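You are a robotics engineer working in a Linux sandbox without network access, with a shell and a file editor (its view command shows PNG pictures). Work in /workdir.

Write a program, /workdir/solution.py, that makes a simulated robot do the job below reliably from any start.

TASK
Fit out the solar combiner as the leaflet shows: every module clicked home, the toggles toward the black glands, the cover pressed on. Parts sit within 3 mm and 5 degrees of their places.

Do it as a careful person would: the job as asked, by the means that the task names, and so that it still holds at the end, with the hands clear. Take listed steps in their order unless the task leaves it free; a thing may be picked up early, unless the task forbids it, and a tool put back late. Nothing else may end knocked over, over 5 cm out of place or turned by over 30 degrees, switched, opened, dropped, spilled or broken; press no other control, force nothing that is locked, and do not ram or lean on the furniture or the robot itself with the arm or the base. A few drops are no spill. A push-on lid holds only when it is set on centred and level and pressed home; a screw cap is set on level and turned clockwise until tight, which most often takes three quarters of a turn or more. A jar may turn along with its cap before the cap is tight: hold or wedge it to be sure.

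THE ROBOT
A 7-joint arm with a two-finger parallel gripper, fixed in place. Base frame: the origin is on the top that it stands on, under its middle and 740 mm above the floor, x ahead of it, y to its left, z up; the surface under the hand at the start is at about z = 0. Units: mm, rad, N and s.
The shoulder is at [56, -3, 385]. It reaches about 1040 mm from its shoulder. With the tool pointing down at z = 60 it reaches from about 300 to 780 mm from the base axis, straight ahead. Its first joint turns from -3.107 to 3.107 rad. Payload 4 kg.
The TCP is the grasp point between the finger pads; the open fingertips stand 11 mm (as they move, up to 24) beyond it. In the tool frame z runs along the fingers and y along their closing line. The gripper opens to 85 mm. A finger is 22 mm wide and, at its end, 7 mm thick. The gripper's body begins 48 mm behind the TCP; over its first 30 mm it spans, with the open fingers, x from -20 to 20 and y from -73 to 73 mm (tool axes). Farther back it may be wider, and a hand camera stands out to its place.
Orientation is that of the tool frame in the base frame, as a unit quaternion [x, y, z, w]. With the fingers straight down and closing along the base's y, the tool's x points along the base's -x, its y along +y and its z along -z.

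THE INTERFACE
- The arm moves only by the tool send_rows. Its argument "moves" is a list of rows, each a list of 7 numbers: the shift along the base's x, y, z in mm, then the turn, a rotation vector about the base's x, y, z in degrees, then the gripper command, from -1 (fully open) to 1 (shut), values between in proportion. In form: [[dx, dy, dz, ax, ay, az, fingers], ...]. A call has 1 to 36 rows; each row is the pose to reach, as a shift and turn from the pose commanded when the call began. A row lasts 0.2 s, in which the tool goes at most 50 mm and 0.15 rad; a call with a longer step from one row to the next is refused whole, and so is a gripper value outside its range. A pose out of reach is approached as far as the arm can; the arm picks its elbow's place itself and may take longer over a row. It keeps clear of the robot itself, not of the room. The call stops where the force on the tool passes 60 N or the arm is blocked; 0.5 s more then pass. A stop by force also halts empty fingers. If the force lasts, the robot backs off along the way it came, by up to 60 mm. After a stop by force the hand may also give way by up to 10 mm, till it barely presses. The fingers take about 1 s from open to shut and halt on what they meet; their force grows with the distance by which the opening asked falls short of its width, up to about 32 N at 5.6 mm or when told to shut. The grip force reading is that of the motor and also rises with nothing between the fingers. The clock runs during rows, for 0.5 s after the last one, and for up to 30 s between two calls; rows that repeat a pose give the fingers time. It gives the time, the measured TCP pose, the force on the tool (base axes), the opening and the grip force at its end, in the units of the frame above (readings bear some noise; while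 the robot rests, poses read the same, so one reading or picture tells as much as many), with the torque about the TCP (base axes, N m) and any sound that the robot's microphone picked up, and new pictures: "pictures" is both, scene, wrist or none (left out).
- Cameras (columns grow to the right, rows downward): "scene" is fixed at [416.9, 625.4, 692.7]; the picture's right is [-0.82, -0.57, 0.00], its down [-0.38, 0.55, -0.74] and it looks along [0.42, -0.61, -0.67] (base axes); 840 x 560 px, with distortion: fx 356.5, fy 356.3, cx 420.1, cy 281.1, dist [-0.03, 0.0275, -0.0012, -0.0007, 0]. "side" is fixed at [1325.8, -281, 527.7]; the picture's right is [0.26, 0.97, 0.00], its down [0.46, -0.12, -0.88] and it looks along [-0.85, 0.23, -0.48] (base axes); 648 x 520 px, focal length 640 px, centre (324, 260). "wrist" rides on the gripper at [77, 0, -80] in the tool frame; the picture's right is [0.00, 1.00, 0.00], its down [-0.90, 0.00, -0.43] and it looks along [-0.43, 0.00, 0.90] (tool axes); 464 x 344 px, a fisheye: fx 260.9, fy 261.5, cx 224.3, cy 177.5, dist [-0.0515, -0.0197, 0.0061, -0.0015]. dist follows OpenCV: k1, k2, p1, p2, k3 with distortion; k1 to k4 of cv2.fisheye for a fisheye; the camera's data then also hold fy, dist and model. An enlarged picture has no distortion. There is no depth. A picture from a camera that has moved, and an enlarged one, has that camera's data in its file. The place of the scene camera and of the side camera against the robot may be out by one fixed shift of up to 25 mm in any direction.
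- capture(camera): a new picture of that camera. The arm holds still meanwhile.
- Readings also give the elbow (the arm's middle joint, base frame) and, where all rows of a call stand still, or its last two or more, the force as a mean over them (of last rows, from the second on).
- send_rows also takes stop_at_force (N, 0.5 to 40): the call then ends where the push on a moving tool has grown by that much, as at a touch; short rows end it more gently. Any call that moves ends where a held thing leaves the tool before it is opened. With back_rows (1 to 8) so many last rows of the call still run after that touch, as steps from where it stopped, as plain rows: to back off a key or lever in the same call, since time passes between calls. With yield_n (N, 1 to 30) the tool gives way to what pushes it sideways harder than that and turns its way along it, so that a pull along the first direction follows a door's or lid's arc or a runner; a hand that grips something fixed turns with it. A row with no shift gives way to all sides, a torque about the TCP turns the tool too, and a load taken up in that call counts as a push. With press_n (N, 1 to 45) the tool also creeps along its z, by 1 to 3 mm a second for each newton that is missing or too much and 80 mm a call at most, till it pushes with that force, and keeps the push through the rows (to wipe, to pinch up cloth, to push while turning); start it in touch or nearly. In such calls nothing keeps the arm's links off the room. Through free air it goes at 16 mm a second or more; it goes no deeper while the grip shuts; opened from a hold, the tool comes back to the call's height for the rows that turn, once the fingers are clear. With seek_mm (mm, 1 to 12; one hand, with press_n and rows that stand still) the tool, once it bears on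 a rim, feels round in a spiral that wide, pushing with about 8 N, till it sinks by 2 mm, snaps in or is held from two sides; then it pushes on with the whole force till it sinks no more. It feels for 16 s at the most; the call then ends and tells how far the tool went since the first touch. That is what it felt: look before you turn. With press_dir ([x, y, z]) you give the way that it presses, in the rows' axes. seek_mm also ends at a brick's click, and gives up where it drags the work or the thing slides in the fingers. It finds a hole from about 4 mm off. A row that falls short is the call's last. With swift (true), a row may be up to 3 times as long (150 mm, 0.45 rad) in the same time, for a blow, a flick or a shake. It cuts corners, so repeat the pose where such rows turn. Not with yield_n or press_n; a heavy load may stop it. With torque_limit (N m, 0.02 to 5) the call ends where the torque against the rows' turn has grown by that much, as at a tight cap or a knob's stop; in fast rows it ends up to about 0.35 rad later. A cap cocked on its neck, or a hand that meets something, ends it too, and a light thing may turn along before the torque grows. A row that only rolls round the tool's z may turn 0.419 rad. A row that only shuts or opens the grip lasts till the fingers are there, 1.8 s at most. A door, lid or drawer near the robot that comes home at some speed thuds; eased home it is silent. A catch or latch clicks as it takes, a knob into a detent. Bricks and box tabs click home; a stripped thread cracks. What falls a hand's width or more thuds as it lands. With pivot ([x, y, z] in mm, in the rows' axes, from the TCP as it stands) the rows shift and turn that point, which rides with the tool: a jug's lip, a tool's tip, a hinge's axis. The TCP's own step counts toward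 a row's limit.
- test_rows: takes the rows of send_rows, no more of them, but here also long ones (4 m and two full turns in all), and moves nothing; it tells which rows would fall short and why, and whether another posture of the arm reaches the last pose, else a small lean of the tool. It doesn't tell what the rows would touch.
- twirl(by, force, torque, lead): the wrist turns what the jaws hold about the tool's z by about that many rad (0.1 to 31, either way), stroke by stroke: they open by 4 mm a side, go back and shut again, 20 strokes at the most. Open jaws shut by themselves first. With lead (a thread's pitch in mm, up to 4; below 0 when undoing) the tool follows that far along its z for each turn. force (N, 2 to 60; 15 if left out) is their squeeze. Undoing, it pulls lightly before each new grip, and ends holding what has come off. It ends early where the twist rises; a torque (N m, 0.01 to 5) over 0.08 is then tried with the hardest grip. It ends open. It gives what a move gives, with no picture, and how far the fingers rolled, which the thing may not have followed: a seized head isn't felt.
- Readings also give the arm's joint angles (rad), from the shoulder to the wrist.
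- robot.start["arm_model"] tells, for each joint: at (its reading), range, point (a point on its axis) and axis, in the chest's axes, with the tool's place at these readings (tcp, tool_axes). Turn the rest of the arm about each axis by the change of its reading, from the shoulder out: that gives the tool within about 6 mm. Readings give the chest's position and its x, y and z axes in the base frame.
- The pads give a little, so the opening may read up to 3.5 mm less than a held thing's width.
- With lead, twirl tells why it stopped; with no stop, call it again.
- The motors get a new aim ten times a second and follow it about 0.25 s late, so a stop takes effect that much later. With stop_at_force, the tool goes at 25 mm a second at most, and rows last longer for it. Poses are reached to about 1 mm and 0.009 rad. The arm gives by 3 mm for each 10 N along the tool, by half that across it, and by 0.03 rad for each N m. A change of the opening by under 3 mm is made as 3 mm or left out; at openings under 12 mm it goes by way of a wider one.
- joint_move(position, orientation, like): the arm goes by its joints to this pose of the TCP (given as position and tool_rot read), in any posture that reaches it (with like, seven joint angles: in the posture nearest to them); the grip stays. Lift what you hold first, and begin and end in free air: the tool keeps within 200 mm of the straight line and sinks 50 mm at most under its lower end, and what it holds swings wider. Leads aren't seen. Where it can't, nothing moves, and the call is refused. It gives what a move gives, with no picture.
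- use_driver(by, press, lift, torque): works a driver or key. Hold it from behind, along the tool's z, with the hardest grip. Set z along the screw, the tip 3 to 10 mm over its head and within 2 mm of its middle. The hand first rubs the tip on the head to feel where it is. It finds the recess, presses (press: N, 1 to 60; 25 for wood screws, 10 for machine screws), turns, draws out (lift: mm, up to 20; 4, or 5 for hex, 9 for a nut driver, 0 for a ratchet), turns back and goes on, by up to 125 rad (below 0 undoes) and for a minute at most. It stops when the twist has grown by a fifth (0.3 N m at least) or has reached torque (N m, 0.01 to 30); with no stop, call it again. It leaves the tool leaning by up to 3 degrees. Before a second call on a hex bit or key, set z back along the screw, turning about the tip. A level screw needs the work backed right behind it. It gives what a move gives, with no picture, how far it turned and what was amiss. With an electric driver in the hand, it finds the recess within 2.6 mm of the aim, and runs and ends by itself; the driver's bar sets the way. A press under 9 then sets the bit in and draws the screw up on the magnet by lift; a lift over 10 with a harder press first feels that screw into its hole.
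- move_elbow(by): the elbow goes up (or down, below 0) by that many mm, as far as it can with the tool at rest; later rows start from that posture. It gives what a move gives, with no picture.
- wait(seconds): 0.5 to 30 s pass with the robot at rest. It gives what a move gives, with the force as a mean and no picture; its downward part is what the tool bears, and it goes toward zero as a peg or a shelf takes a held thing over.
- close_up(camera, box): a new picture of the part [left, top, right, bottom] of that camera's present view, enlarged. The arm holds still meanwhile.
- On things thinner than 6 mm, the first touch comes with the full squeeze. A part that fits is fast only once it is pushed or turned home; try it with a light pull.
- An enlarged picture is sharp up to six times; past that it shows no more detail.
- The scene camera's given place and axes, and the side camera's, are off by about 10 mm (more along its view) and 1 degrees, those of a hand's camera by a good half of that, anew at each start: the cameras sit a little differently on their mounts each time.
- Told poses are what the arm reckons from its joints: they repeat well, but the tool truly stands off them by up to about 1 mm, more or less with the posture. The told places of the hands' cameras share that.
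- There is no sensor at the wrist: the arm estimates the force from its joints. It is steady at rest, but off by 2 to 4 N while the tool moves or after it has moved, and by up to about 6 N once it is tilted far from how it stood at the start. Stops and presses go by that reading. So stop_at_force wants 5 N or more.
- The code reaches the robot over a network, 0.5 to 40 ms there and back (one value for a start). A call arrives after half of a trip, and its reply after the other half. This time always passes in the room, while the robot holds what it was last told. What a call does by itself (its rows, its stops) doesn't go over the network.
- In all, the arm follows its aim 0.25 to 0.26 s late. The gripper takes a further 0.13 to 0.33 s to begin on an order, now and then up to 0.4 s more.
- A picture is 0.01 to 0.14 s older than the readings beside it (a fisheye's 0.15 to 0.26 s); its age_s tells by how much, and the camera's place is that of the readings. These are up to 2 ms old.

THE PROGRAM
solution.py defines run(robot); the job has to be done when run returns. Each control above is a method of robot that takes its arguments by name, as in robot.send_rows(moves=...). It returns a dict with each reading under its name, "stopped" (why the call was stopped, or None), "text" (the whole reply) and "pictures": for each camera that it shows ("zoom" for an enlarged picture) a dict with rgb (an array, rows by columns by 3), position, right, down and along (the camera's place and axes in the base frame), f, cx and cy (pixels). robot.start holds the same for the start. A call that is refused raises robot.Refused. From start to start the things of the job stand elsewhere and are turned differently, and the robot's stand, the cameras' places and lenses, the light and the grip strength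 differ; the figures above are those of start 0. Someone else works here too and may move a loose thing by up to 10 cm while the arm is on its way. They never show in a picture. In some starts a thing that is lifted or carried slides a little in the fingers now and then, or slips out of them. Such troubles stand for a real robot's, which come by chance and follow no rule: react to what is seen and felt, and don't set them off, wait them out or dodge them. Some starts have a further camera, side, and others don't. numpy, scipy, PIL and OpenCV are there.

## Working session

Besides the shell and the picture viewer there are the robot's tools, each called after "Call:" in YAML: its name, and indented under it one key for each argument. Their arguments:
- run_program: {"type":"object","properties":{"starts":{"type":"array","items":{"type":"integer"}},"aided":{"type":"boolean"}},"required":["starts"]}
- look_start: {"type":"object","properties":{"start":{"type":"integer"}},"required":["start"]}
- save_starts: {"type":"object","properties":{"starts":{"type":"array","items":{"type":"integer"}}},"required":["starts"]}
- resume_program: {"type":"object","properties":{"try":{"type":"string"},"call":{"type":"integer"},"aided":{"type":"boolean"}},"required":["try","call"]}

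Start 0 reads:
time_s: 0.0
position: [356.1, -419.9, 289.3]
tool_rot: [-0.001, 1.0, -0.001, -0.001]
ft_force: [0.0, 0.0, 0.0]
moment: [0.0, 0.0, 0.0]
opening: 85.1
grasp_force: 0.1
joint angles: [-0.916, 0.581, 0.07, 1.443, -0.04, 1.119, -2.147]
elbow: [197.0, -187.0, 736.1]
chest position: [-0.1, 0.1, 384.8]
chest axes: [[1.0, 0.0002, 0.0], [-0.0002, 1.0, 0.0], [0.0, 0.0, 1.0]]
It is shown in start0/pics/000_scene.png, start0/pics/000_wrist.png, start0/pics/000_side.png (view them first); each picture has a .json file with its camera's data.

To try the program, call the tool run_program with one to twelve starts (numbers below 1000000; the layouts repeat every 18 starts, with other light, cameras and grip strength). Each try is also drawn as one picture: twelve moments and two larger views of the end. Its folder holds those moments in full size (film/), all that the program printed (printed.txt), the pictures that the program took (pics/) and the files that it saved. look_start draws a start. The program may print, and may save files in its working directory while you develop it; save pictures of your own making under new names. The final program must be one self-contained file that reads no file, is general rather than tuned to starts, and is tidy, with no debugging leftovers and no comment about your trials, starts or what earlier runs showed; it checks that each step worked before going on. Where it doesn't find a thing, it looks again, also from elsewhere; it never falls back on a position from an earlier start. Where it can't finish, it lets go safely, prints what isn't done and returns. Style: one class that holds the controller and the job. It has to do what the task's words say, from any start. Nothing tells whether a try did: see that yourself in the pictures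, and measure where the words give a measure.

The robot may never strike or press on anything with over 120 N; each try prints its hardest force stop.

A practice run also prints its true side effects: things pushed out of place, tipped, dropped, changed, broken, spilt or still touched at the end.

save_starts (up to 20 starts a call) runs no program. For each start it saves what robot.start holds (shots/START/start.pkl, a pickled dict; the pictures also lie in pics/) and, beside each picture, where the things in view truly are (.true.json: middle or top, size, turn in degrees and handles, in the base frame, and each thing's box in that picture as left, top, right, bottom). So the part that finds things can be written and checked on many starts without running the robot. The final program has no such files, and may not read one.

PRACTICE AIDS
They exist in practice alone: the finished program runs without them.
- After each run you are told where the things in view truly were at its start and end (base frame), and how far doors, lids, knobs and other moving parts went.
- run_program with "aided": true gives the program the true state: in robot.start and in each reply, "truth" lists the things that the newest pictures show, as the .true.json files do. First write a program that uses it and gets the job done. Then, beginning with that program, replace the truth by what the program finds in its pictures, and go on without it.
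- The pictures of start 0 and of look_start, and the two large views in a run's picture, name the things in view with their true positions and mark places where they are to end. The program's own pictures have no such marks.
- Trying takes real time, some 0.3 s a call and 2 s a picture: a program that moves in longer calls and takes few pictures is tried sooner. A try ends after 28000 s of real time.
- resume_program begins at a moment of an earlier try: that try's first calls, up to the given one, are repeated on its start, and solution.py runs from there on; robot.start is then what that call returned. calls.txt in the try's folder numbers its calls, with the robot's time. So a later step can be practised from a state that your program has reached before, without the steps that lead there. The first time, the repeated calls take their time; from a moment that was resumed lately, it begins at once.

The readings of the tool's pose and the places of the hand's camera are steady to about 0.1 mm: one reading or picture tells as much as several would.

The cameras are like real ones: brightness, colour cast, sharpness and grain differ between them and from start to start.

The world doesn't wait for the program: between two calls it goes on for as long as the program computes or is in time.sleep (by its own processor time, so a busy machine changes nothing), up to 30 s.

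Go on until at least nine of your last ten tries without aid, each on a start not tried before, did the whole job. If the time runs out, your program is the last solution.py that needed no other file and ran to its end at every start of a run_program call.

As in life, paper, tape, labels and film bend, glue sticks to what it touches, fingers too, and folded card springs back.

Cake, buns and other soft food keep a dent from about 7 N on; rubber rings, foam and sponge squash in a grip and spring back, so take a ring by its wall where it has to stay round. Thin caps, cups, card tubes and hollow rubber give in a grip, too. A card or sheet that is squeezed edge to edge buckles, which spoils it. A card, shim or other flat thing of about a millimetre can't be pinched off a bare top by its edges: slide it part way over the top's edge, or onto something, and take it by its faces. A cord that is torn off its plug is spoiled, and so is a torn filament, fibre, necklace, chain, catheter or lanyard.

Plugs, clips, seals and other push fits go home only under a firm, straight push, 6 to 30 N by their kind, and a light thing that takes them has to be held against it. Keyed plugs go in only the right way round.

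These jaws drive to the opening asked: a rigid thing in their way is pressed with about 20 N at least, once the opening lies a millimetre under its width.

```bash
cd /workdir; ls -laR . | head -50; cat start0/pics/*.json; nproc; free -g; python3 -c "import cv2, numpy, scipy; print(cv2.__version__, numpy.__version__, scipy.__version__)"
```

```text
.:
total 16
drwxr-xr-x  4 agent agent 4096 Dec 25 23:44 .
drwxr-xr-x 22 root  root  4096 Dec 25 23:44 ..
drwxr-xr-x  2 agent agent 4096 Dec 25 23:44 pics
drwxr-xr-x  3 agent agent 4096 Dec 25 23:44 start0

./pics:
total 8
drwxr-xr-x 2 agent agent 4096 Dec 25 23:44 .
drwxr-xr-x 4 agent agent 4096 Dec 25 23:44 ..

./start0:
total 12
drwxr-xr-x 3 agent agent 4096 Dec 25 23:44 .
drwxr-xr-x 4 agent agent 4096 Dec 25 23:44 ..
drwxr-xr-x 2 agent agent 4096 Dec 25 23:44 pics

./start0/pics:
total 1312
drwxr-xr-x 2 agent agent   4096 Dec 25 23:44 .
drwxr-xr-x 3 agent agent   4096 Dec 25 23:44 ..
-rw-r--r-- 1 agent agent    271 Jan  1  1970 000_scene.json
-rw-r--r-- 1 agent agent 591979 Jan  1  1970 000_scene.png
-rw-r--r-- 1 agent agent    195 Jan  1  1970 000_side.json
-rw-r--r-- 1 agent agent 488028 Jan  1  1970 000_side.png
-rw-r--r-- 1 agent agent    270 Jan  1  1970 000_wrist.json
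-rw-r--r-- 1 agent agent 233745 Jan  1  1970 000_wrist.png
{"position": [416.9, 625.4, 692.7], "right": [-0.8244, -0.566, 0.0], "down": [-0.3783, 0.551, -0.7438], "along": [0.421, -0.6132, -0.6684], "f": 356.5, "cx": 420.1, "cy": 281.1, "fy": 356.3, "dist": [-0.03, 0.0275, -0.0012, -0.0007, 0], "model": "radial", "age_s": 0.018}{"position": [1325.8, -281.0, 527.7], "right": [0.2568, 0.9665, 0.0], "down": [0.4601, -0.1222, -0.8794], "along": [-0.8499, 0.2258, -0.476], "f": 639.9, "cx": 324.0, "cy": 260.0, "age_s": 0.034}{"position": [279.3, -420.1, 368.8], "right": [-0.0017, 1.0, -0.001], "down": [0.9038, 0.0019, 0.428], "along": [0.428, -0.0002, -0.9038], "f": 260.9, "cx": 224.3, "cy": 177.5, "fy": 261.5, "dist": [-0.0515, -0.0197, 0.0061, -0.0015], "model": "fisheye", "age_s": 0.216}2
               total        used        free      shared  buff/cache   available
Mem:               3           0           3           0           0           3
Swap:              0           0           0
4.12.0 2.3.5 1.16.1
```

View /workdir/start0/pics/000_scene.png

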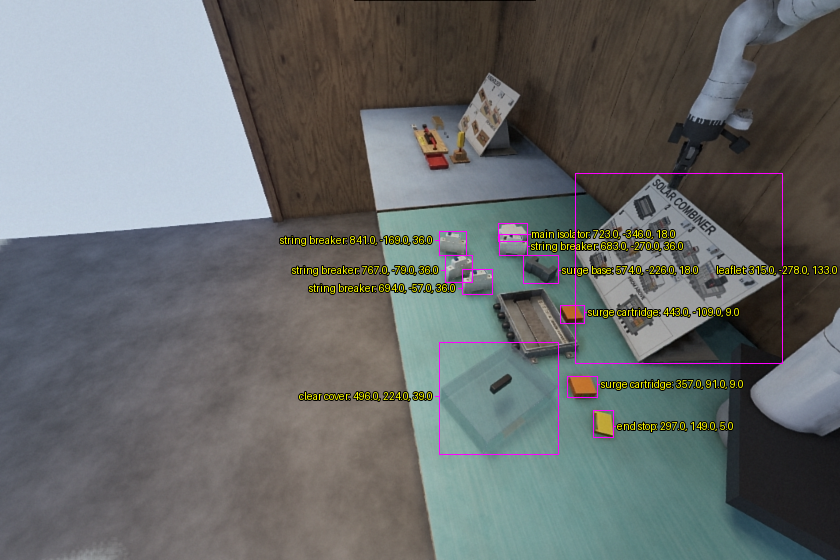

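View /workdir/start0/pics/000_wrist.png

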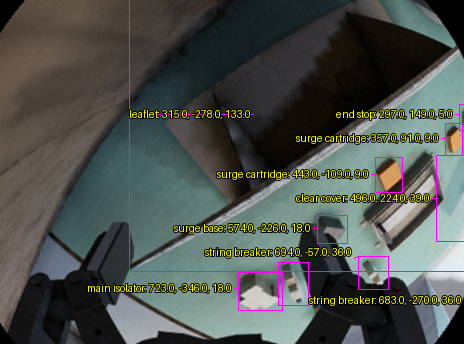

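View /workdir/start0/pics/000_side.png

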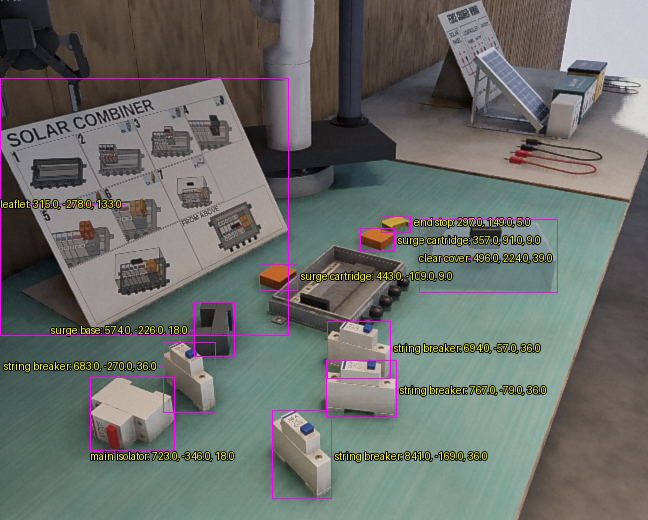

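Call:
save_starts:
  starts: [0,1,2,3,4,5,6,7,8,9,10,11,12,13,14,15,16,17]

```text
shots/0: start.pkl, pics/000_scene.true.json, pics/000_wrist.true.json, pics/000_side.true.json
shots/1: start.pkl, pics/000_scene.true.json, pics/000_wrist.true.json, pics/000_side.true.json
shots/2: start.pkl, pics/000_scene.true.json, pics/000_wrist.true.json, pics/000_side.true.json
shots/3: start.pkl, pics/000_scene.true.json, pics/000_wrist.true.json, pics/000_side.true.json
shots/4: start.pkl, pics/000_scene.true.json, pics/000_wrist.true.json, pics/000_side.true.json
shots/5: start.pkl, pics/000_scene.true.json, pics/000_wrist.true.json, pics/000_side.true.json
shots/6: start.pkl, pics/000_scene.true.json, pics/000_wrist.true.json, pics/000_side.true.json
shots/7: start.pkl, pics/000_scene.true.json, pics/000_wrist.true.json, pics/000_side.true.json
shots/8: start.pkl, pics/000_scene.true.json, pics/000_wrist.true.json, pics/000_side.true.json
shots/9: start.pkl, pics/000_scene.true.json, pics/000_wrist.true.json, pics/000_side.true.json
shots/10: start.pkl, pics/000_scene.true.json, pics/000_wrist.true.json, pics/000_side.true.json
shots/11: start.pkl, pics/000_scene.true.json, pics/000_wrist.true.json, pics/000_side.true.json
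shots/12: start.pkl, pics/000_scene.true.json, pics/000_wrist.true.json, pics/000_side.true.json
shots/13: start.pkl, pics/000_scene.true.json, pics/000_wrist.true.json, pics/000_side.true.json
shots/14: start.pkl, pics/000_scene.true.json, pics/000_wrist.true.json, pics/000_side.true.json
shots/15: start.pkl, pics/000_scene.true.json, pics/000_wrist.true.json, pics/000_side.true.json
shots/16: start.pkl, pics/000_scene.true.json, pics/000_wrist.true.json, pics/000_side.true.json
shots/17: start.pkl, pics/000_scene.true.json, pics/000_wrist.true.json, pics/000_side.true.json
```

Call:
look_start:
  start: 1

```text
time_s: 0.0
position: [187.3, 435.4, 289.2]
tool_rot: [0.0, 1.0, 0.001, 0.0]
ft_force: [0.0, 0.0, 0.0]
moment: [0.0, 0.0, 0.0]
opening: 85.1
grasp_force: 0.0
joint angles: [1.175, 0.464, -0.159, 1.66, 0.084, 1.023, 1.78]
elbow: [137.1, 171.0, 761.8]
chest position: [-0.1, -0.2, 384.7]
chest axes: [[1.0, -0.0002, 0.0], [0.0002, 1.0, 0.0], [0.0, 0.0, 1.0]]
pictures: runs/002_start1/pics/000_scene.png, runs/002_start1/pics/000_wrist.png, runs/002_start1/pics/000_side.png
```

```bash
cd /workdir; ls shots/0 shots/0/pics shots/3/pics; cat shots/0/pics/000_scene.true.json; echo; python3 -c "
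import pickle
d=pickle.load(open('shots/0/start.pkl','rb'))
for k,v in d.items():
    if k=='pictures':
        for c,p in v.items(): print(c,{a:(b if a!='rgb' else b.shape) for a,b in p.items()})
    else: print(k,v)
"
```

```text
shots/0:
pics
start.pkl

shots/0/pics:
000_scene.json
000_scene.png
000_scene.true.json
000_side.json
000_side.png
000_side.true.json
000_wrist.json
000_wrist.png
000_wrist.true.json

shots/3/pics:
000_scene.json
000_scene.png
000_scene.true.json
000_side.json
000_side.png
000_side.true.json
000_wrist.json
000_wrist.png
000_wrist.true.json
{"time_s": 0.0, "things": [{"name": "string breaker", "centre": [694.0, -57.0, 36.0], "size": [18.0, 80.0, 71.0], "yaw": 139.0, "tilt": 0, "foot_top_z": [0.0, 71.0], "box": [462, 269, 492, 294]}, {"name": "string breaker", "centre": [767.0, -79.0, 36.0], "size": [18.0, 80.0, 71.0], "yaw": 155.0, "tilt": 0, "foot_top_z": [0.0, 71.0], "box": [445, 255, 472, 282]}, {"name": "string breaker", "centre": [683.0, -270.0, 36.0], "size": [18.0, 80.0, 71.0], "yaw": 119.0, "tilt": 0, "foot_top_z": [0.0, 71.0], "box": [499, 234, 527, 255]}, {"name": "string breaker", "centre": [841.0, -169.0, 36.0], "size": [18.0, 80.0, 71.0], "yaw": 112.0, "tilt": 0, "foot_top_z": [0.0, 71.0], "box": [439, 231, 466, 255]}, {"name": "main isolator", "centre": [723.0, -346.0, 18.0], "size": [36.0, 80.0, 71.0], "yaw": -42.0, "tilt": 90, "foot_top_z": [0.0, 36.0], "box": [498, 223, 527, 241]}, {"name": "surge base", "centre": [574.0, -226.0, 18.0], "size": [36.0, 80.0, 44.0], "yaw": 77.0, "tilt": 90, "foot_top_z": [0.0, 36.0], "box": [523, 255, 558, 283]}, {"name": "surge cartridge", "centre": [443.0, -109.0, 9.0], "size": [18.0, 45.0, 42.0], "yaw": -140.0, "tilt": 90, "foot_top_z": [0.0, 18.0], "box": [560, 305, 584, 323]}, {"name": "surge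 cartridge", "centre": [357.0, 91.0, 9.0], "size": [18.0, 45.0, 42.0], "yaw": -54.0, "tilt": 90, "foot_top_z": [0.0, 18.0], "box": [567, 376, 597, 397]}, {"name": "end stop", "centre": [297.0, 149.0, 5.0], "size": [9.0, 45.0, 33.0], "yaw": -161.0, "tilt": 90, "foot_top_z": [0.0, 9.0], "box": [593, 410, 613, 437]}, {"name": "clear cover", "centre": [496.0, 224.0, 39.0], "size": [196.0, 136.0, 77.0], "yaw": -110.0, "tilt": 0, "foot_top_z": [0.0, 77.0], "box": [439, 342, 558, 454]}, {"name": "leaflet", "centre": [315.0, -278.0, 133.0], "size": [420.0, 193.0, 265.0], "yaw": 127.0, "tilt": 0, "foot_top_z": [0.0, 265.0], "box": [575, 173, 782, 363]}]}
stopped None
text time_s: 0.0
position: [356.1, -419.9, 289.3]
tool_rot: [-0.001, 1.0, -0.001, -0.001]
ft_force: [0.0, 0.0, 0.0]
moment: [0.0, 0.0, 0.0]
opening: 85.1
grasp_force: 0.1
joint angles: [-0.916, 0.581, 0.07, 1.443, -0.04, 1.119, -2.147]
elbow: [197.0, -187.0, 736.1]
chest position: [-0.1, 0.1, 384.8]
chest axes: [[1.0, 0.0002, 0.0], [-0.0002, 1.0, 0.0], [0.0, 0.0, 1.0]]
time_s 0.0
position [356.1, -419.9, 289.3]
tool_rot [-0.001, 1.0, -0.001, -0.001]
ft_force [0.0, 0.0, 0.0]
moment [0.0, 0.0, 0.0]
opening 85.1
grasp_force 0.1
joint angles [-0.916, 0.581, 0.07, 1.443, -0.04, 1.119, -2.147]
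elbow [197.0, -187.0, 736.1]
chest position [-0.1, 0.1, 384.8]
chest axes [[1.0, 0.0002, 0.0], [-0.0002, 1.0, 0.0], [0.0, 0.0, 1.0]]
scene {'position': array([416.9, 625.4, 692.7]), 'right': array([-0.8244, -0.566 ,  0.    ]), 'down': array([-0.3783,  0.551 , -0.7438]), 'along': array([ 0.421 , -0.6132, -0.6684]), 'f': 356.5, 'cx': 420.1, 'cy': 281.1, 'fy': 356.3, 'dist': array([-0.03  ,  0.0275, -0.0012, -0.0007,  0.    ]), 'model': 'radial', 'age_s': 0.018, 'rgb': (560, 840, 3)}
wrist {'position': array([ 279.3, -420.1,  368.8]), 'right': array([-0.0017,  1.    , -0.001 ]), 'down': array([0.9038, 0.0019, 0.428 ]), 'along': array([ 4.280e-01, -2.000e-04, -9.038e-01]), 'f': 260.9, 'cx': 224.3, 'cy': 177.5, 'fy': 261.5, 'dist': array([-0.0515, -0.0197,  0.0061, -0.0015]), 'model': 'fisheye', 'age_s': 0.216, 'rgb': (344, 464, 3)}
side {'position': array([1325.8, -281. ,  527.7]), 'right': array([0.2568, 0.9665, 0.    ]), 'down': array([ 0.4601, -0.1222, -0.8794]), 'along': array([-0.8499,  0.2258, -0.476 ]), 'f': 639.9, 'cx': 324.0, 'cy': 260.0, 'age_s': 0.034, 'rgb': (520, 648, 3)}
arm_model {'at': [-0.91577, 0.58085, 0.07034, 1.44339, -0.04049, 1.11893, -2.14745], 'range': [[-3.05433, 3.05433], [-2.19911, 2.19911], [-3.05433, 3.05433], [0.03491, 2.53073], [-3.05433, 3.05433], [-2.04204, 2.04204], [-3.05433, 3.05433]], 'point': [[60.0, 0.0, -128.3], [55.7, -3.3, 0.0], [121.0, -98.7, 175.9], [196.6, -186.7, 351.5], [304.2, -340.2, 260.3], [356.4, -420.0, 214.0], [356.2, -420.0, 46.6]], 'axis': [[0.0, 0.0, 1.0], [0.793, 0.6092, 0.0], [-0.3343, 0.4352, -0.836], [0.8269, 0.5611, -0.0386], [-0.4911, 0.7537, 0.4367], [0.8373, 0.5468, -0.0022], [0.0019, 0.0011, 1.0]], 'slides': [False, False, False, False, False, False, False], 'tcp': [356.0, -420.2, -95.5], 'tool_axes': [[-1.0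, -0.0019, 0.0019], [-0.0019, 1.0, -0.0011], [-0.0019, -0.0011, -1.0]]}
```

View /workdir/runs/002_start1/pics/000_scene.png

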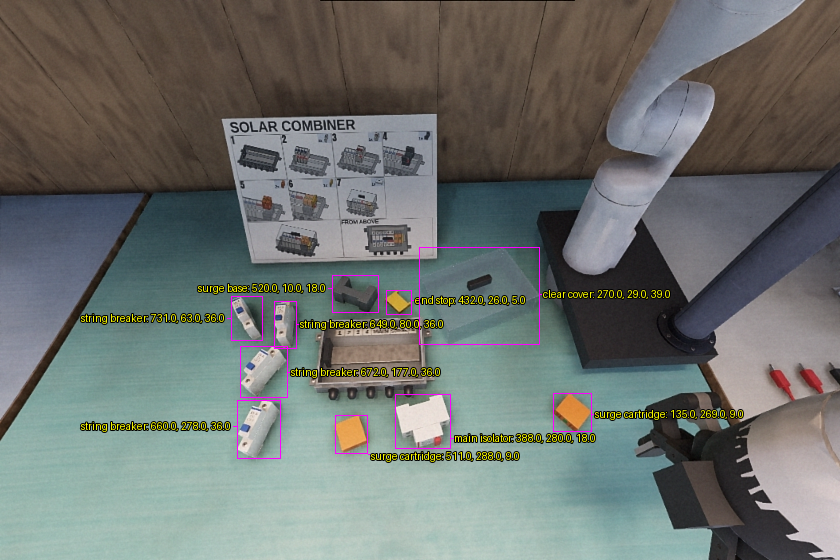

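```bash
cd /workdir; cat > mont.py <<'E'
import sys, cv2, numpy as np
def mont(files, out, cols=2, scale=1.0):
    ims=[cv2.imread(f) for f in files]
    h=max(i.shape[0] for i in ims); w=max(i.shape[1] for i in ims)
    rows=(len(ims)+cols-1)//cols
    M=np.zeros((rows*h,cols*w,3),np.uint8)
    for k,i in enumerate(ims):
        M[(k//cols)*h:(k//cols)*h+i.shape[0],(k%cols)*w:(k%cols)*w+i.shape[1]]=i
    if scale!=1: M=cv2.resize(M,None,fx=scale,fy=scale,interpolation=cv2.INTER_AREA if scale<1 else cv2.INTER_CUBIC)
    cv2.imwrite(out,M)
if __name__=='__main__':
    mont(sys.argv[4:],sys.argv[1],int(sys.argv[2]),float(sys.argv[3]))
E
mkdir -p v
python3 mont.py v/m1.png 2 1 shots/{2,3,4,5,6,7}/pics/000_scene.png
python3 mont.py v/m2.png 2 1 shots/{8,9,10,11,12,13}/pics/000_scene.png
python3 mont.py v/m3.png 2 1 shots/{14,15,16,17}/pics/000_scene.png
python3 - <<'E'
import json,pickle
for s in range(18):
    d=pickle.load(open(f'shots/{s}/start.pkl','rb'))
    T={}
    for c in ['scene','side','wrist']:
        for t in json.load(open(f'shots/{s}/pics/000_{c}.true.json'))['things']:
            T[(t['name'],tuple(t['centre']))]=t
    print(s,d['position'],list(d['pictures']),d['pictures']['scene']['position'],d['pictures']['scene']['f'], d['pictures']['wrist']['f'],d['pictures']['wrist']['rgb'].shape)
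    print('   ','; '.join(f"{t['name'].split()[-1][:4]} {int(t['centre'][0])},{int(t['centre'][1])},{int(t['centre'][2])} y{int(t['yaw'])} t{t['tilt']}" for t in T.values()))
E
```

```text
0 [356.1, -419.9, 289.3] ['scene', 'wrist', 'side'] [416.9 625.4 692.7] 356.5 260.9 (344, 464, 3)
    brea 694,-57,36 y139 t0; brea 767,-79,36 y155 t0; brea 683,-270,36 y119 t0; brea 841,-169,36 y112 t0; isol 723,-346,18 y-42 t90; base 574,-226,18 y77 t90; cart 443,-109,9 y-140 t90; cart 357,91,9 y-54 t90; stop 297,149,5 y-161 t90; cove 496,224,39 y-110 t0; leaf 315,-278,133 y127 t0
1 [187.3, 435.4, 289.2] ['scene', 'wrist', 'side'] [399.3 476.1 687.3] 374.5 260.9 (344, 464, 3)
    brea 649,80,36 y-176 t0; brea 672,177,36 y149 t0; brea 660,278,36 y163 t0; brea 731,63,36 y-148 t0; isol 388,280,18 y104 t90; base 520,10,18 y65 t90; cart 135,269,9 y-139 t90; cart 511,288,9 y-160 t90; stop 432,26,5 y41 t90; cove 270,29,39 y-159 t0
2 [480.1, 235.8, 320.6] ['scene', 'wrist', 'side'] [408.5 628.6 686.7] 350.2 260.9 (344, 464, 3)
    brea 578,314,36 y-134 t0; brea 658,317,36 y-129 t0; brea 708,381,36 y-162 t0; brea 573,416,36 y-127 t0; isol 555,131,18 y100 t90; base 564,517,18 y-130 t90; cart 400,477,9 y106 t90; cart 303,268,9 y161 t90; stop 394,361,5 y-48 t90; cove 321,-30,39 y-150 t0; leaf 626,-89,133 y-142 t0
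3 [380.4, -242.1, 272.6] ['scene', 'wrist', 'side'] [423.  485.  690.3] 311.1 260.9 (344, 464, 3)
    brea 369,50,36 y49 t0; brea 464,-43,36 y27 t0; brea 390,-99,36 y31 t0; brea 371,-150,36 y54 t0; isol 589,-23,18 y149 t90; base 260,100,18 y122 t90; cart 325,186,9 y-21 t90; cart 774,130,9 y-173 t90; stop 676,264,5 y147 t90; cove 619,386,39 y56 t0
4 [542.8, -30.8, 291.7] ['scene', 'wrist', 'side'] [ 405.2 -479.7  685.3] 440.8 260.9 (344, 464, 3)
    brea 671,-144,36 y130 t0; brea 627,-257,36 y124 t0; brea 734,-149,36 y132 t0; brea 738,-383,36 y165 t0; isol 547,-365,18 y63 t90; base 830,-234,18 y12 t90; cart 530,-19,9 y-103 t90; cart 425,-264,9 y162 t90; stop 440,71,5 y163 t90; cove 285,-66,39 y100 t0
5 [254.8, -455.8, 264.9] ['scene', 'wrist', 'side'] [ 405.9 -489.6  681.3] 354.5 260.9 (344, 464, 3)
    brea 640,-126,36 y145 t0; brea 638,-325,36 y132 t0; brea 695,-345,36 y151 t0; brea 713,-403,36 y137 t0; isol 527,-452,18 y-73 t90; base 770,-506,18 y-96 t90; cart 311,80,9 y11 t90; cart 384,3,9 y40 t90; stop 554,14,5 y-100 t90; cove 257,-127,39 y110 t0; leaf 297,-537,133 y142 t0
6 [139.4, 438.4, 348.0] ['scene', 'wrist', 'side'] [376.2 641.1 528.5] 321.7 260.9 (344, 464, 3)
    brea 321,310,36 y110 t0; brea 196,301,36 y107 t0; brea 263,246,36 y75 t0; brea 246,185,36 y93 t0; isol -1,471,18 y-71 t90; base 103,353,18 y-160 t90; cart 362,587,9 y-41 t90; cart 363,435,9 y167 t90; stop 244,780,5 y-15 t90; cove 80,744,39 y56 t0; leaf -198,471,133 y90 t0
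7 [410.4, -388.6, 296.0] ['scene', 'wrist', 'side'] [408.8 470.3 694. ] 351.1 260.9 (344, 464, 3)
    brea 720,-26,36 y145 t0; brea 740,-103,36 y162 t0; brea 860,-171,36 y98 t0; brea 908,-251,36 y103 t0; isol 720,-300,18 y33 t90; base 655,-415,18 y-86 t90; cart 434,148,9 y-24 t90; cart 520,214,9 y31 t90; stop 642,122,5 y137 t90; cove 347,63,39 y132 t0; leaf 316,-271,133 y150 t0
8 [459.7, -290.0, 360.0] ['scene', 'wrist', 'side'] [ 69.  475.  694.6] 430.5 260.9 (344, 464, 3)
    brea 655,-186,36 y126 t0; brea 587,-275,36 y171 t0; brea 689,-242,36 y141 t0; brea 793,-257,36 y131 t0; isol 804,-377,18 y135 t90; base 549,-373,18 y133 t90; cart 398,17,9 y37 t90; cart 413,-281,9 y-7 t90; stop 283,181,5 y-65 t90; cove 293,-148,39 y128 t0; leaf 168,-369,133 y136 t0
9 [515.9, 286.2, 277.0] ['scene', 'wrist', 'side'] [221.1 620.2 532.6] 315.6 260.9 (344, 464, 3)
    brea 617,214,36 y-159 t0; brea 671,216,36 y-176 t0; brea 760,165,36 y157 t0; brea 825,355,36 y-152 t0; isol 872,126,18 y-51 t90; base 699,396,18 y75 t90; cart 283,364,9 y137 t90; cart 593,388,9 y-5 t90; stop 508,413,5 y89 t90; cove 261,174,39 y-174 t0; leaf 505,-83,133 y172 t0
10 [414.3, -182.5, 284.7] ['scene', 'wrist', 'side'] [413.5 622.9 533.3] 332.7 260.9 (344, 464, 3)
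    brea 477,34,36 y77 t0; brea 355,57,36 y46 t0; brea 438,-51,36 y15 t0; brea 207,-20,36 y70 t0; isol 311,251,18 y11 t90; base 154,184,18 y53 t90; cart 603,158,9 y175 t90; cart 403,325,9 y-114 t90; stop 676,266,5 y-32 t90; cove 617,446,39 y48 t0
11 [413.0, -353.1, 263.4] ['scene', 'wrist', 'side'] [ 68.3 473.2 696. ] 420.1 260.9 (344, 464, 3)
    brea 640,45,36 y158 t0; brea 697,11,36 y174 t0; brea 774,-119,36 y179 t0; brea 835,-23,36 y-168 t0; isol 693,-233,18 y-18 t90; base 671,-122,18 y123 t90; cart 187,-202,9 y127 t90; cart 255,22,9 y-81 t90; stop 273,-96,5 y22 t90; cove 341,-220,39 y5 t0; leaf 492,-411,133 y-179 t0
12 [480.7, 253.2, 337.1] ['scene', 'wrist', 'side'] [232.2 489.7 682.7] 369.9 260.9 (344, 464, 3)
    brea 624,368,36 y-178 t0; brea 700,293,36 y-164 t0; brea 679,466,36 y-179 t0; brea 803,455,36 y-163 t0; isol 548,216,18 y78 t90; base 796,307,18 y-19 t90; cart 495,495,9 y99 t90; cart 605,456,9 y98 t90; stop 359,202,5 y-174 t90; cove 187,347,39 y-157 t0; leaf 463,-5,133 y172 t0
13 [499.9, -99.4, 349.3] ['scene', 'wrist', 'side'] [419.3 474.9 534.9] 349.1 260.9 (344, 464, 3)
    brea 635,31,36 y118 t0; brea 735,-17,36 y153 t0; brea 672,-118,36 y155 t0; brea 712,-283,36 y126 t0; isol 542,-269,18 y6 t90; base 811,-142,18 y125 t90; cart 374,136,9 y-36 t90; cart 431,258,9 y-93 t90; stop 342,206,5 y59 t90; cove 391,-140,39 y-42 t0; leaf 301,-321,133 y134 t0
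14 [47.6, 416.1, 333.8] ['scene', 'wrist', 'side'] [392.7 636.2 682.6] 389.4 260.9 (344, 464, 3)
    brea 601,485,36 y176 t0; brea 631,269,36 y146 t0; brea 737,390,36 y-169 t0; brea 806,416,36 y143 t0; isol 429,525,18 y56 t90; base 774,224,18 y-53 t90; cart 358,167,9 y42 t90; cart 244,553,9 y147 t90; stop 536,538,5 y59 t90; cove 196,343,39 y3 t0
15 [461.0, 179.4, 347.8] ['scene', 'wrist', 'side'] [412.2 484.7 684.5] 342.3 260.9 (344, 464, 3)
    brea 461,430,36 y-172 t0; brea 543,379,36 y-166 t0; brea 506,505,36 y-127 t0; brea 590,416,36 y-140 t0; isol 618,604,18 y-119 t90; base 713,320,18 y76 t90; cart 545,117,9 y170 t90; cart 255,264,9 y-54 t90; stop 313,162,5 y160 t90; cove 322,-25,39 y-140 t0; leaf 727,89,133 y-135 t0
16 [455.5, -296.9, 360.4] ['scene', 'wrist', 'side'] [  70.3 -626.3  694.3] 390.1 260.9 (344, 464, 3)
    brea 468,-82,36 y11 t0; brea 389,-16,36 y33 t0; brea 398,-145,36 y79 t0; brea 248,-123,36 y60 t0; isol 631,-27,18 y155 t90; base 233,70,18 y-121 t90; cart 422,288,9 y-81 t90; cart 763,200,9 y-10 t90; stop 725,73,5 y-8 t90; cove 635,356,39 y50 t0
17 [536.9, -82.4, 331.7] ['scene', 'wrist', 'side'] [235.9 482.2 687.3] 386.1 260.9 (344, 464, 3)
    brea 617,314,36 y-139 t0; brea 684,334,36 y177 t0; brea 726,323,36 y-180 t0; brea 800,197,36 y-146 t0; isol 686,138,18 y32 t90; base 460,114,18 y-121 t90; cart 548,398,9 y70 t90; cart 321,439,9 y121 t90; stop 101,269,5 y8 t90; cove 287,138,39 y98 t0; leaf 440,-93,133 y177 t0
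```

View /workdir/v/m1.png

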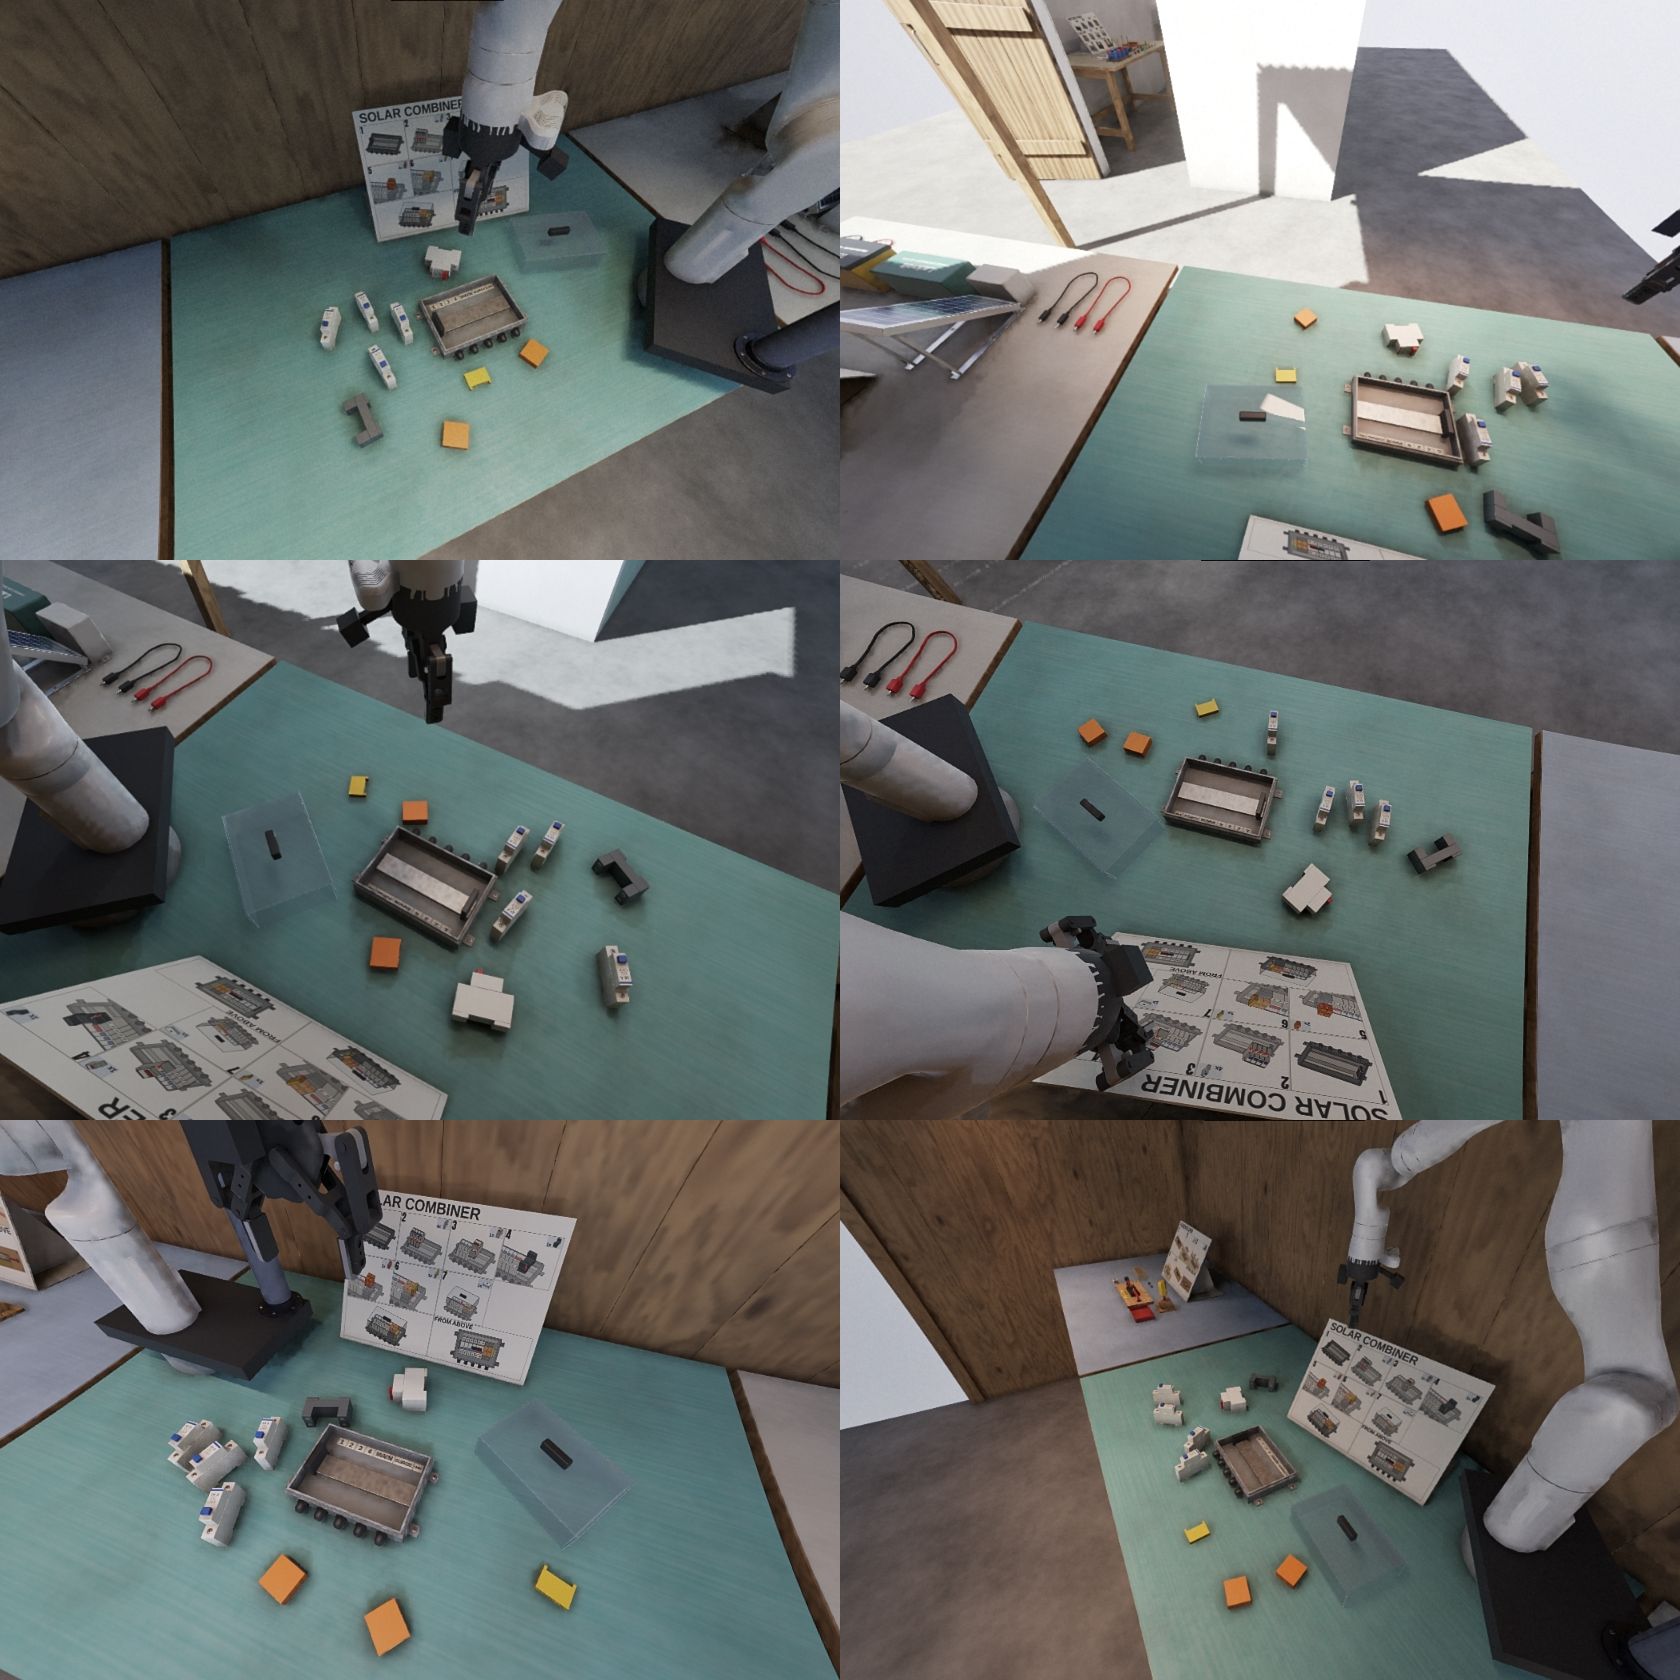

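View /workdir/v/m2.png

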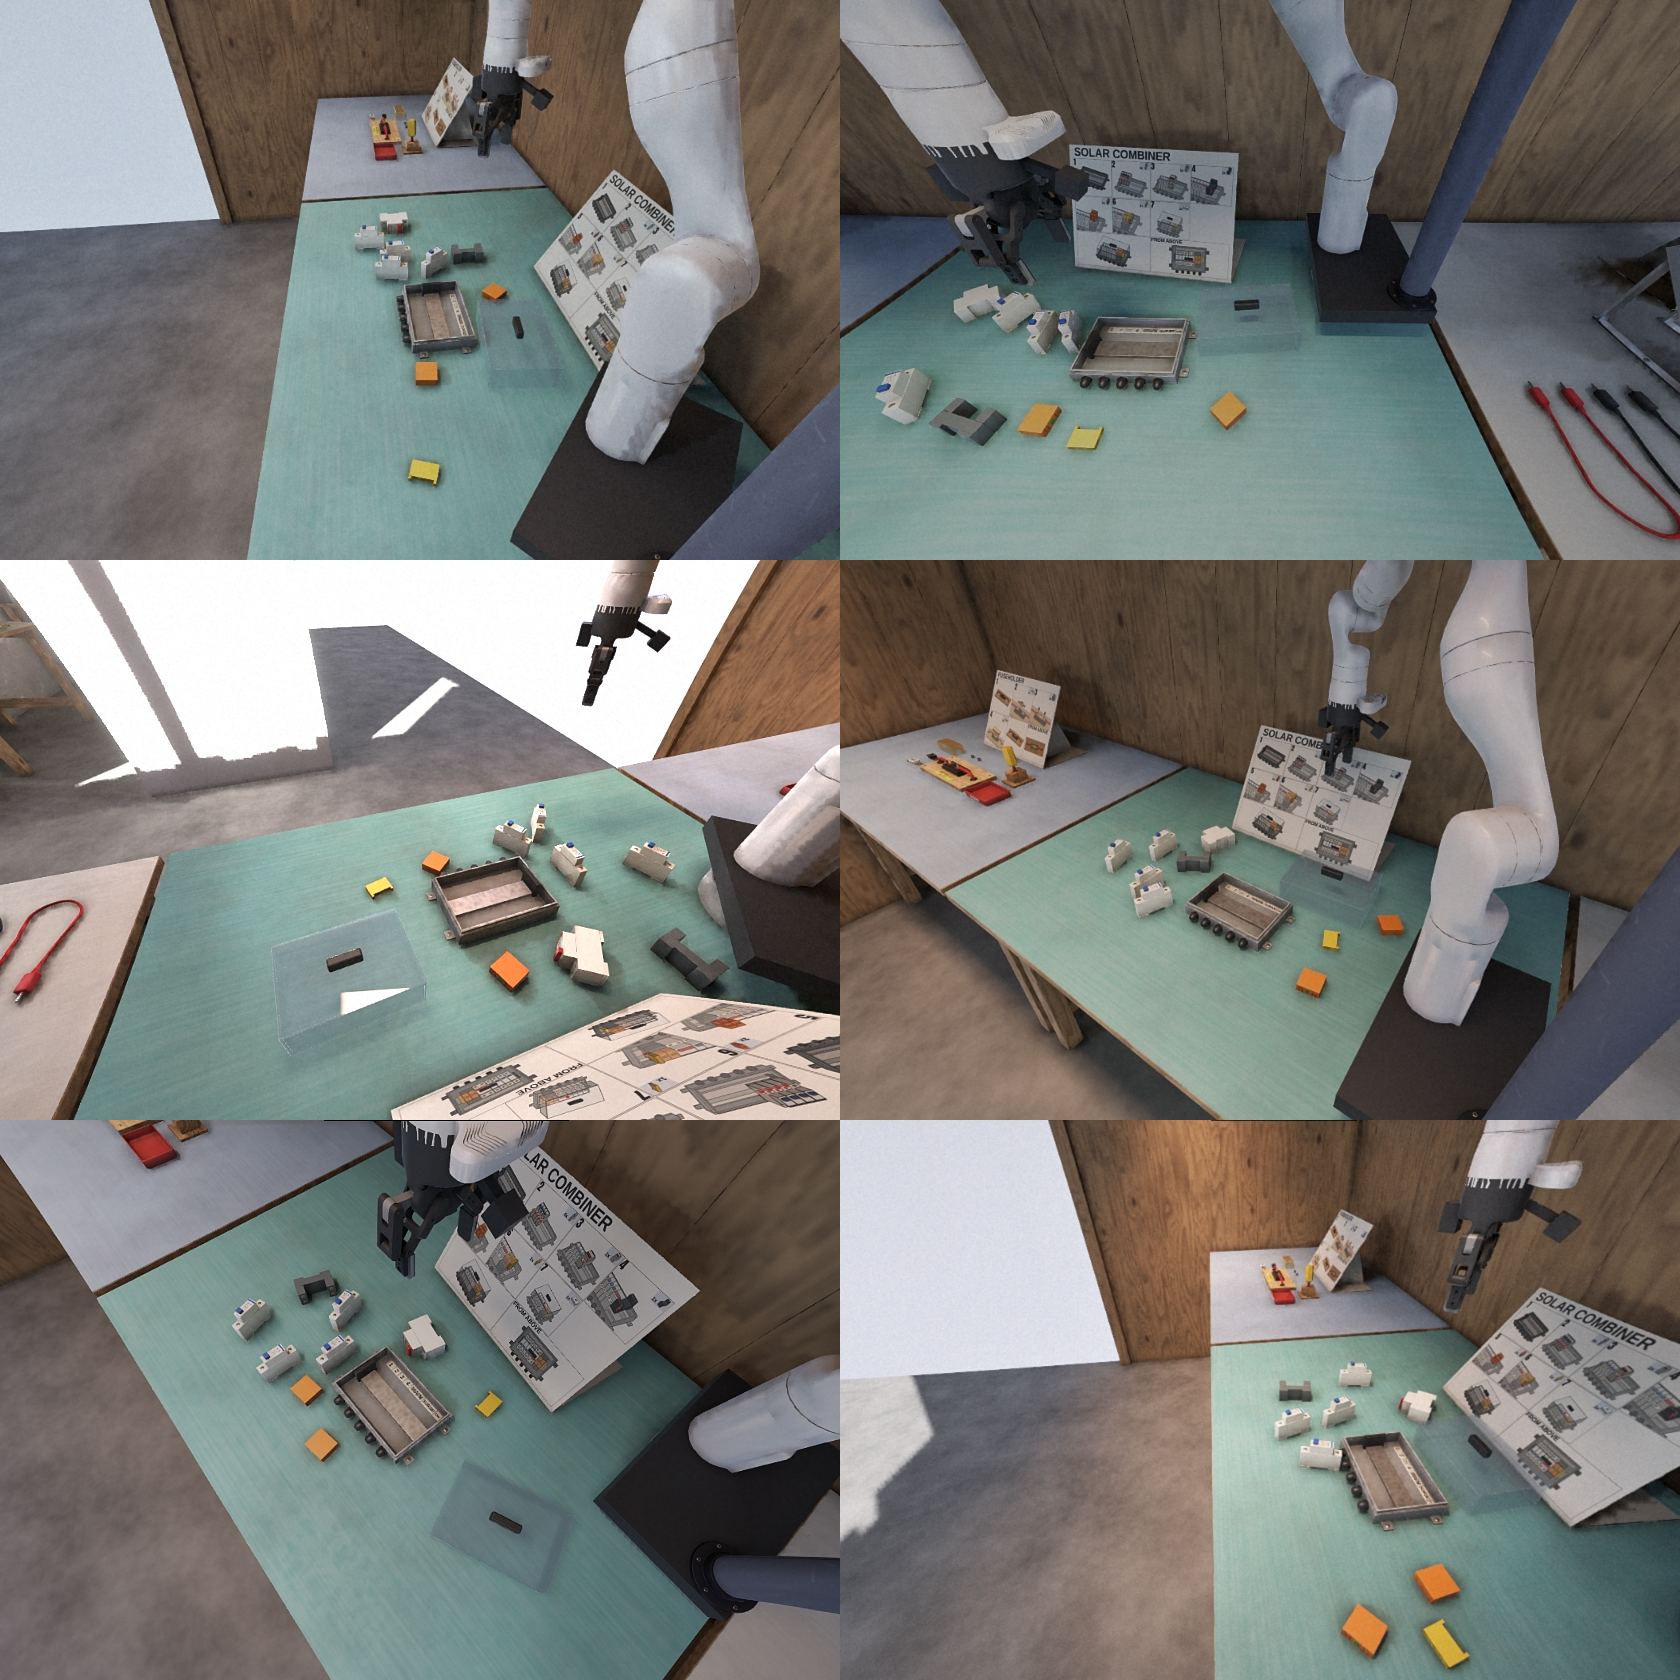

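View /workdir/v/m3.png

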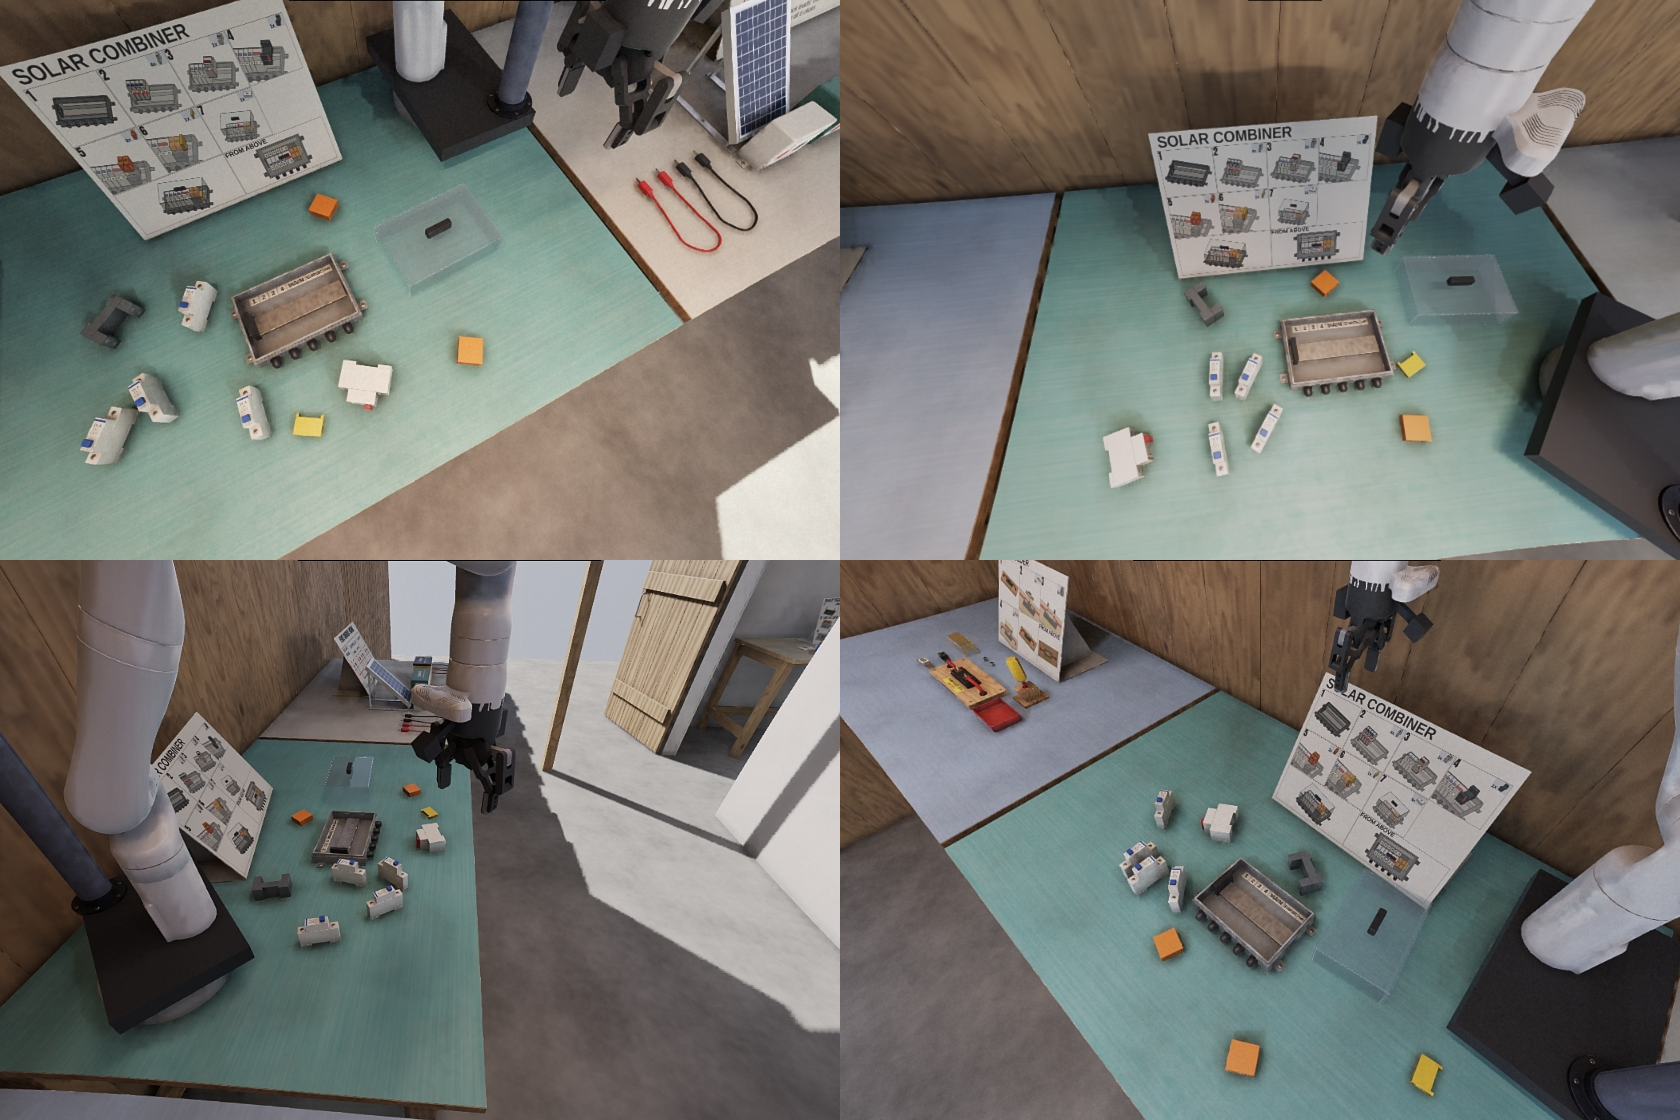

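```bash
cd /workdir; cat > solution.py <<'E'
import numpy as np, cv2
def run(robot):
    def cu(name, cam, box):
        r = robot.close_up(camera=cam, box=box)
        p = r['pictures']['zoom']
        print(name, {k:(v if k!='rgb' else v.shape) for k,v in p.items()})
        print(r['text'])
    cu('a','scene',[0,0,345,240])
    cu('b','scene',[20,50,200,170])
    cu('c','scene',[160,10,320,117])
    cu('d','scene',[70,110,220,210])
    cu('e','scene',[200,90,340,190])
    cu('f','scene',[130,160,250,240])
    cu('g','scene',[215,245,385,380])
    cu('h','scene',[220,340,410,460])
    cu('i','scene',[70,270,230,370])
    cu('j','scene',[365,175,510,300])
E
```

```text
(no output)
```

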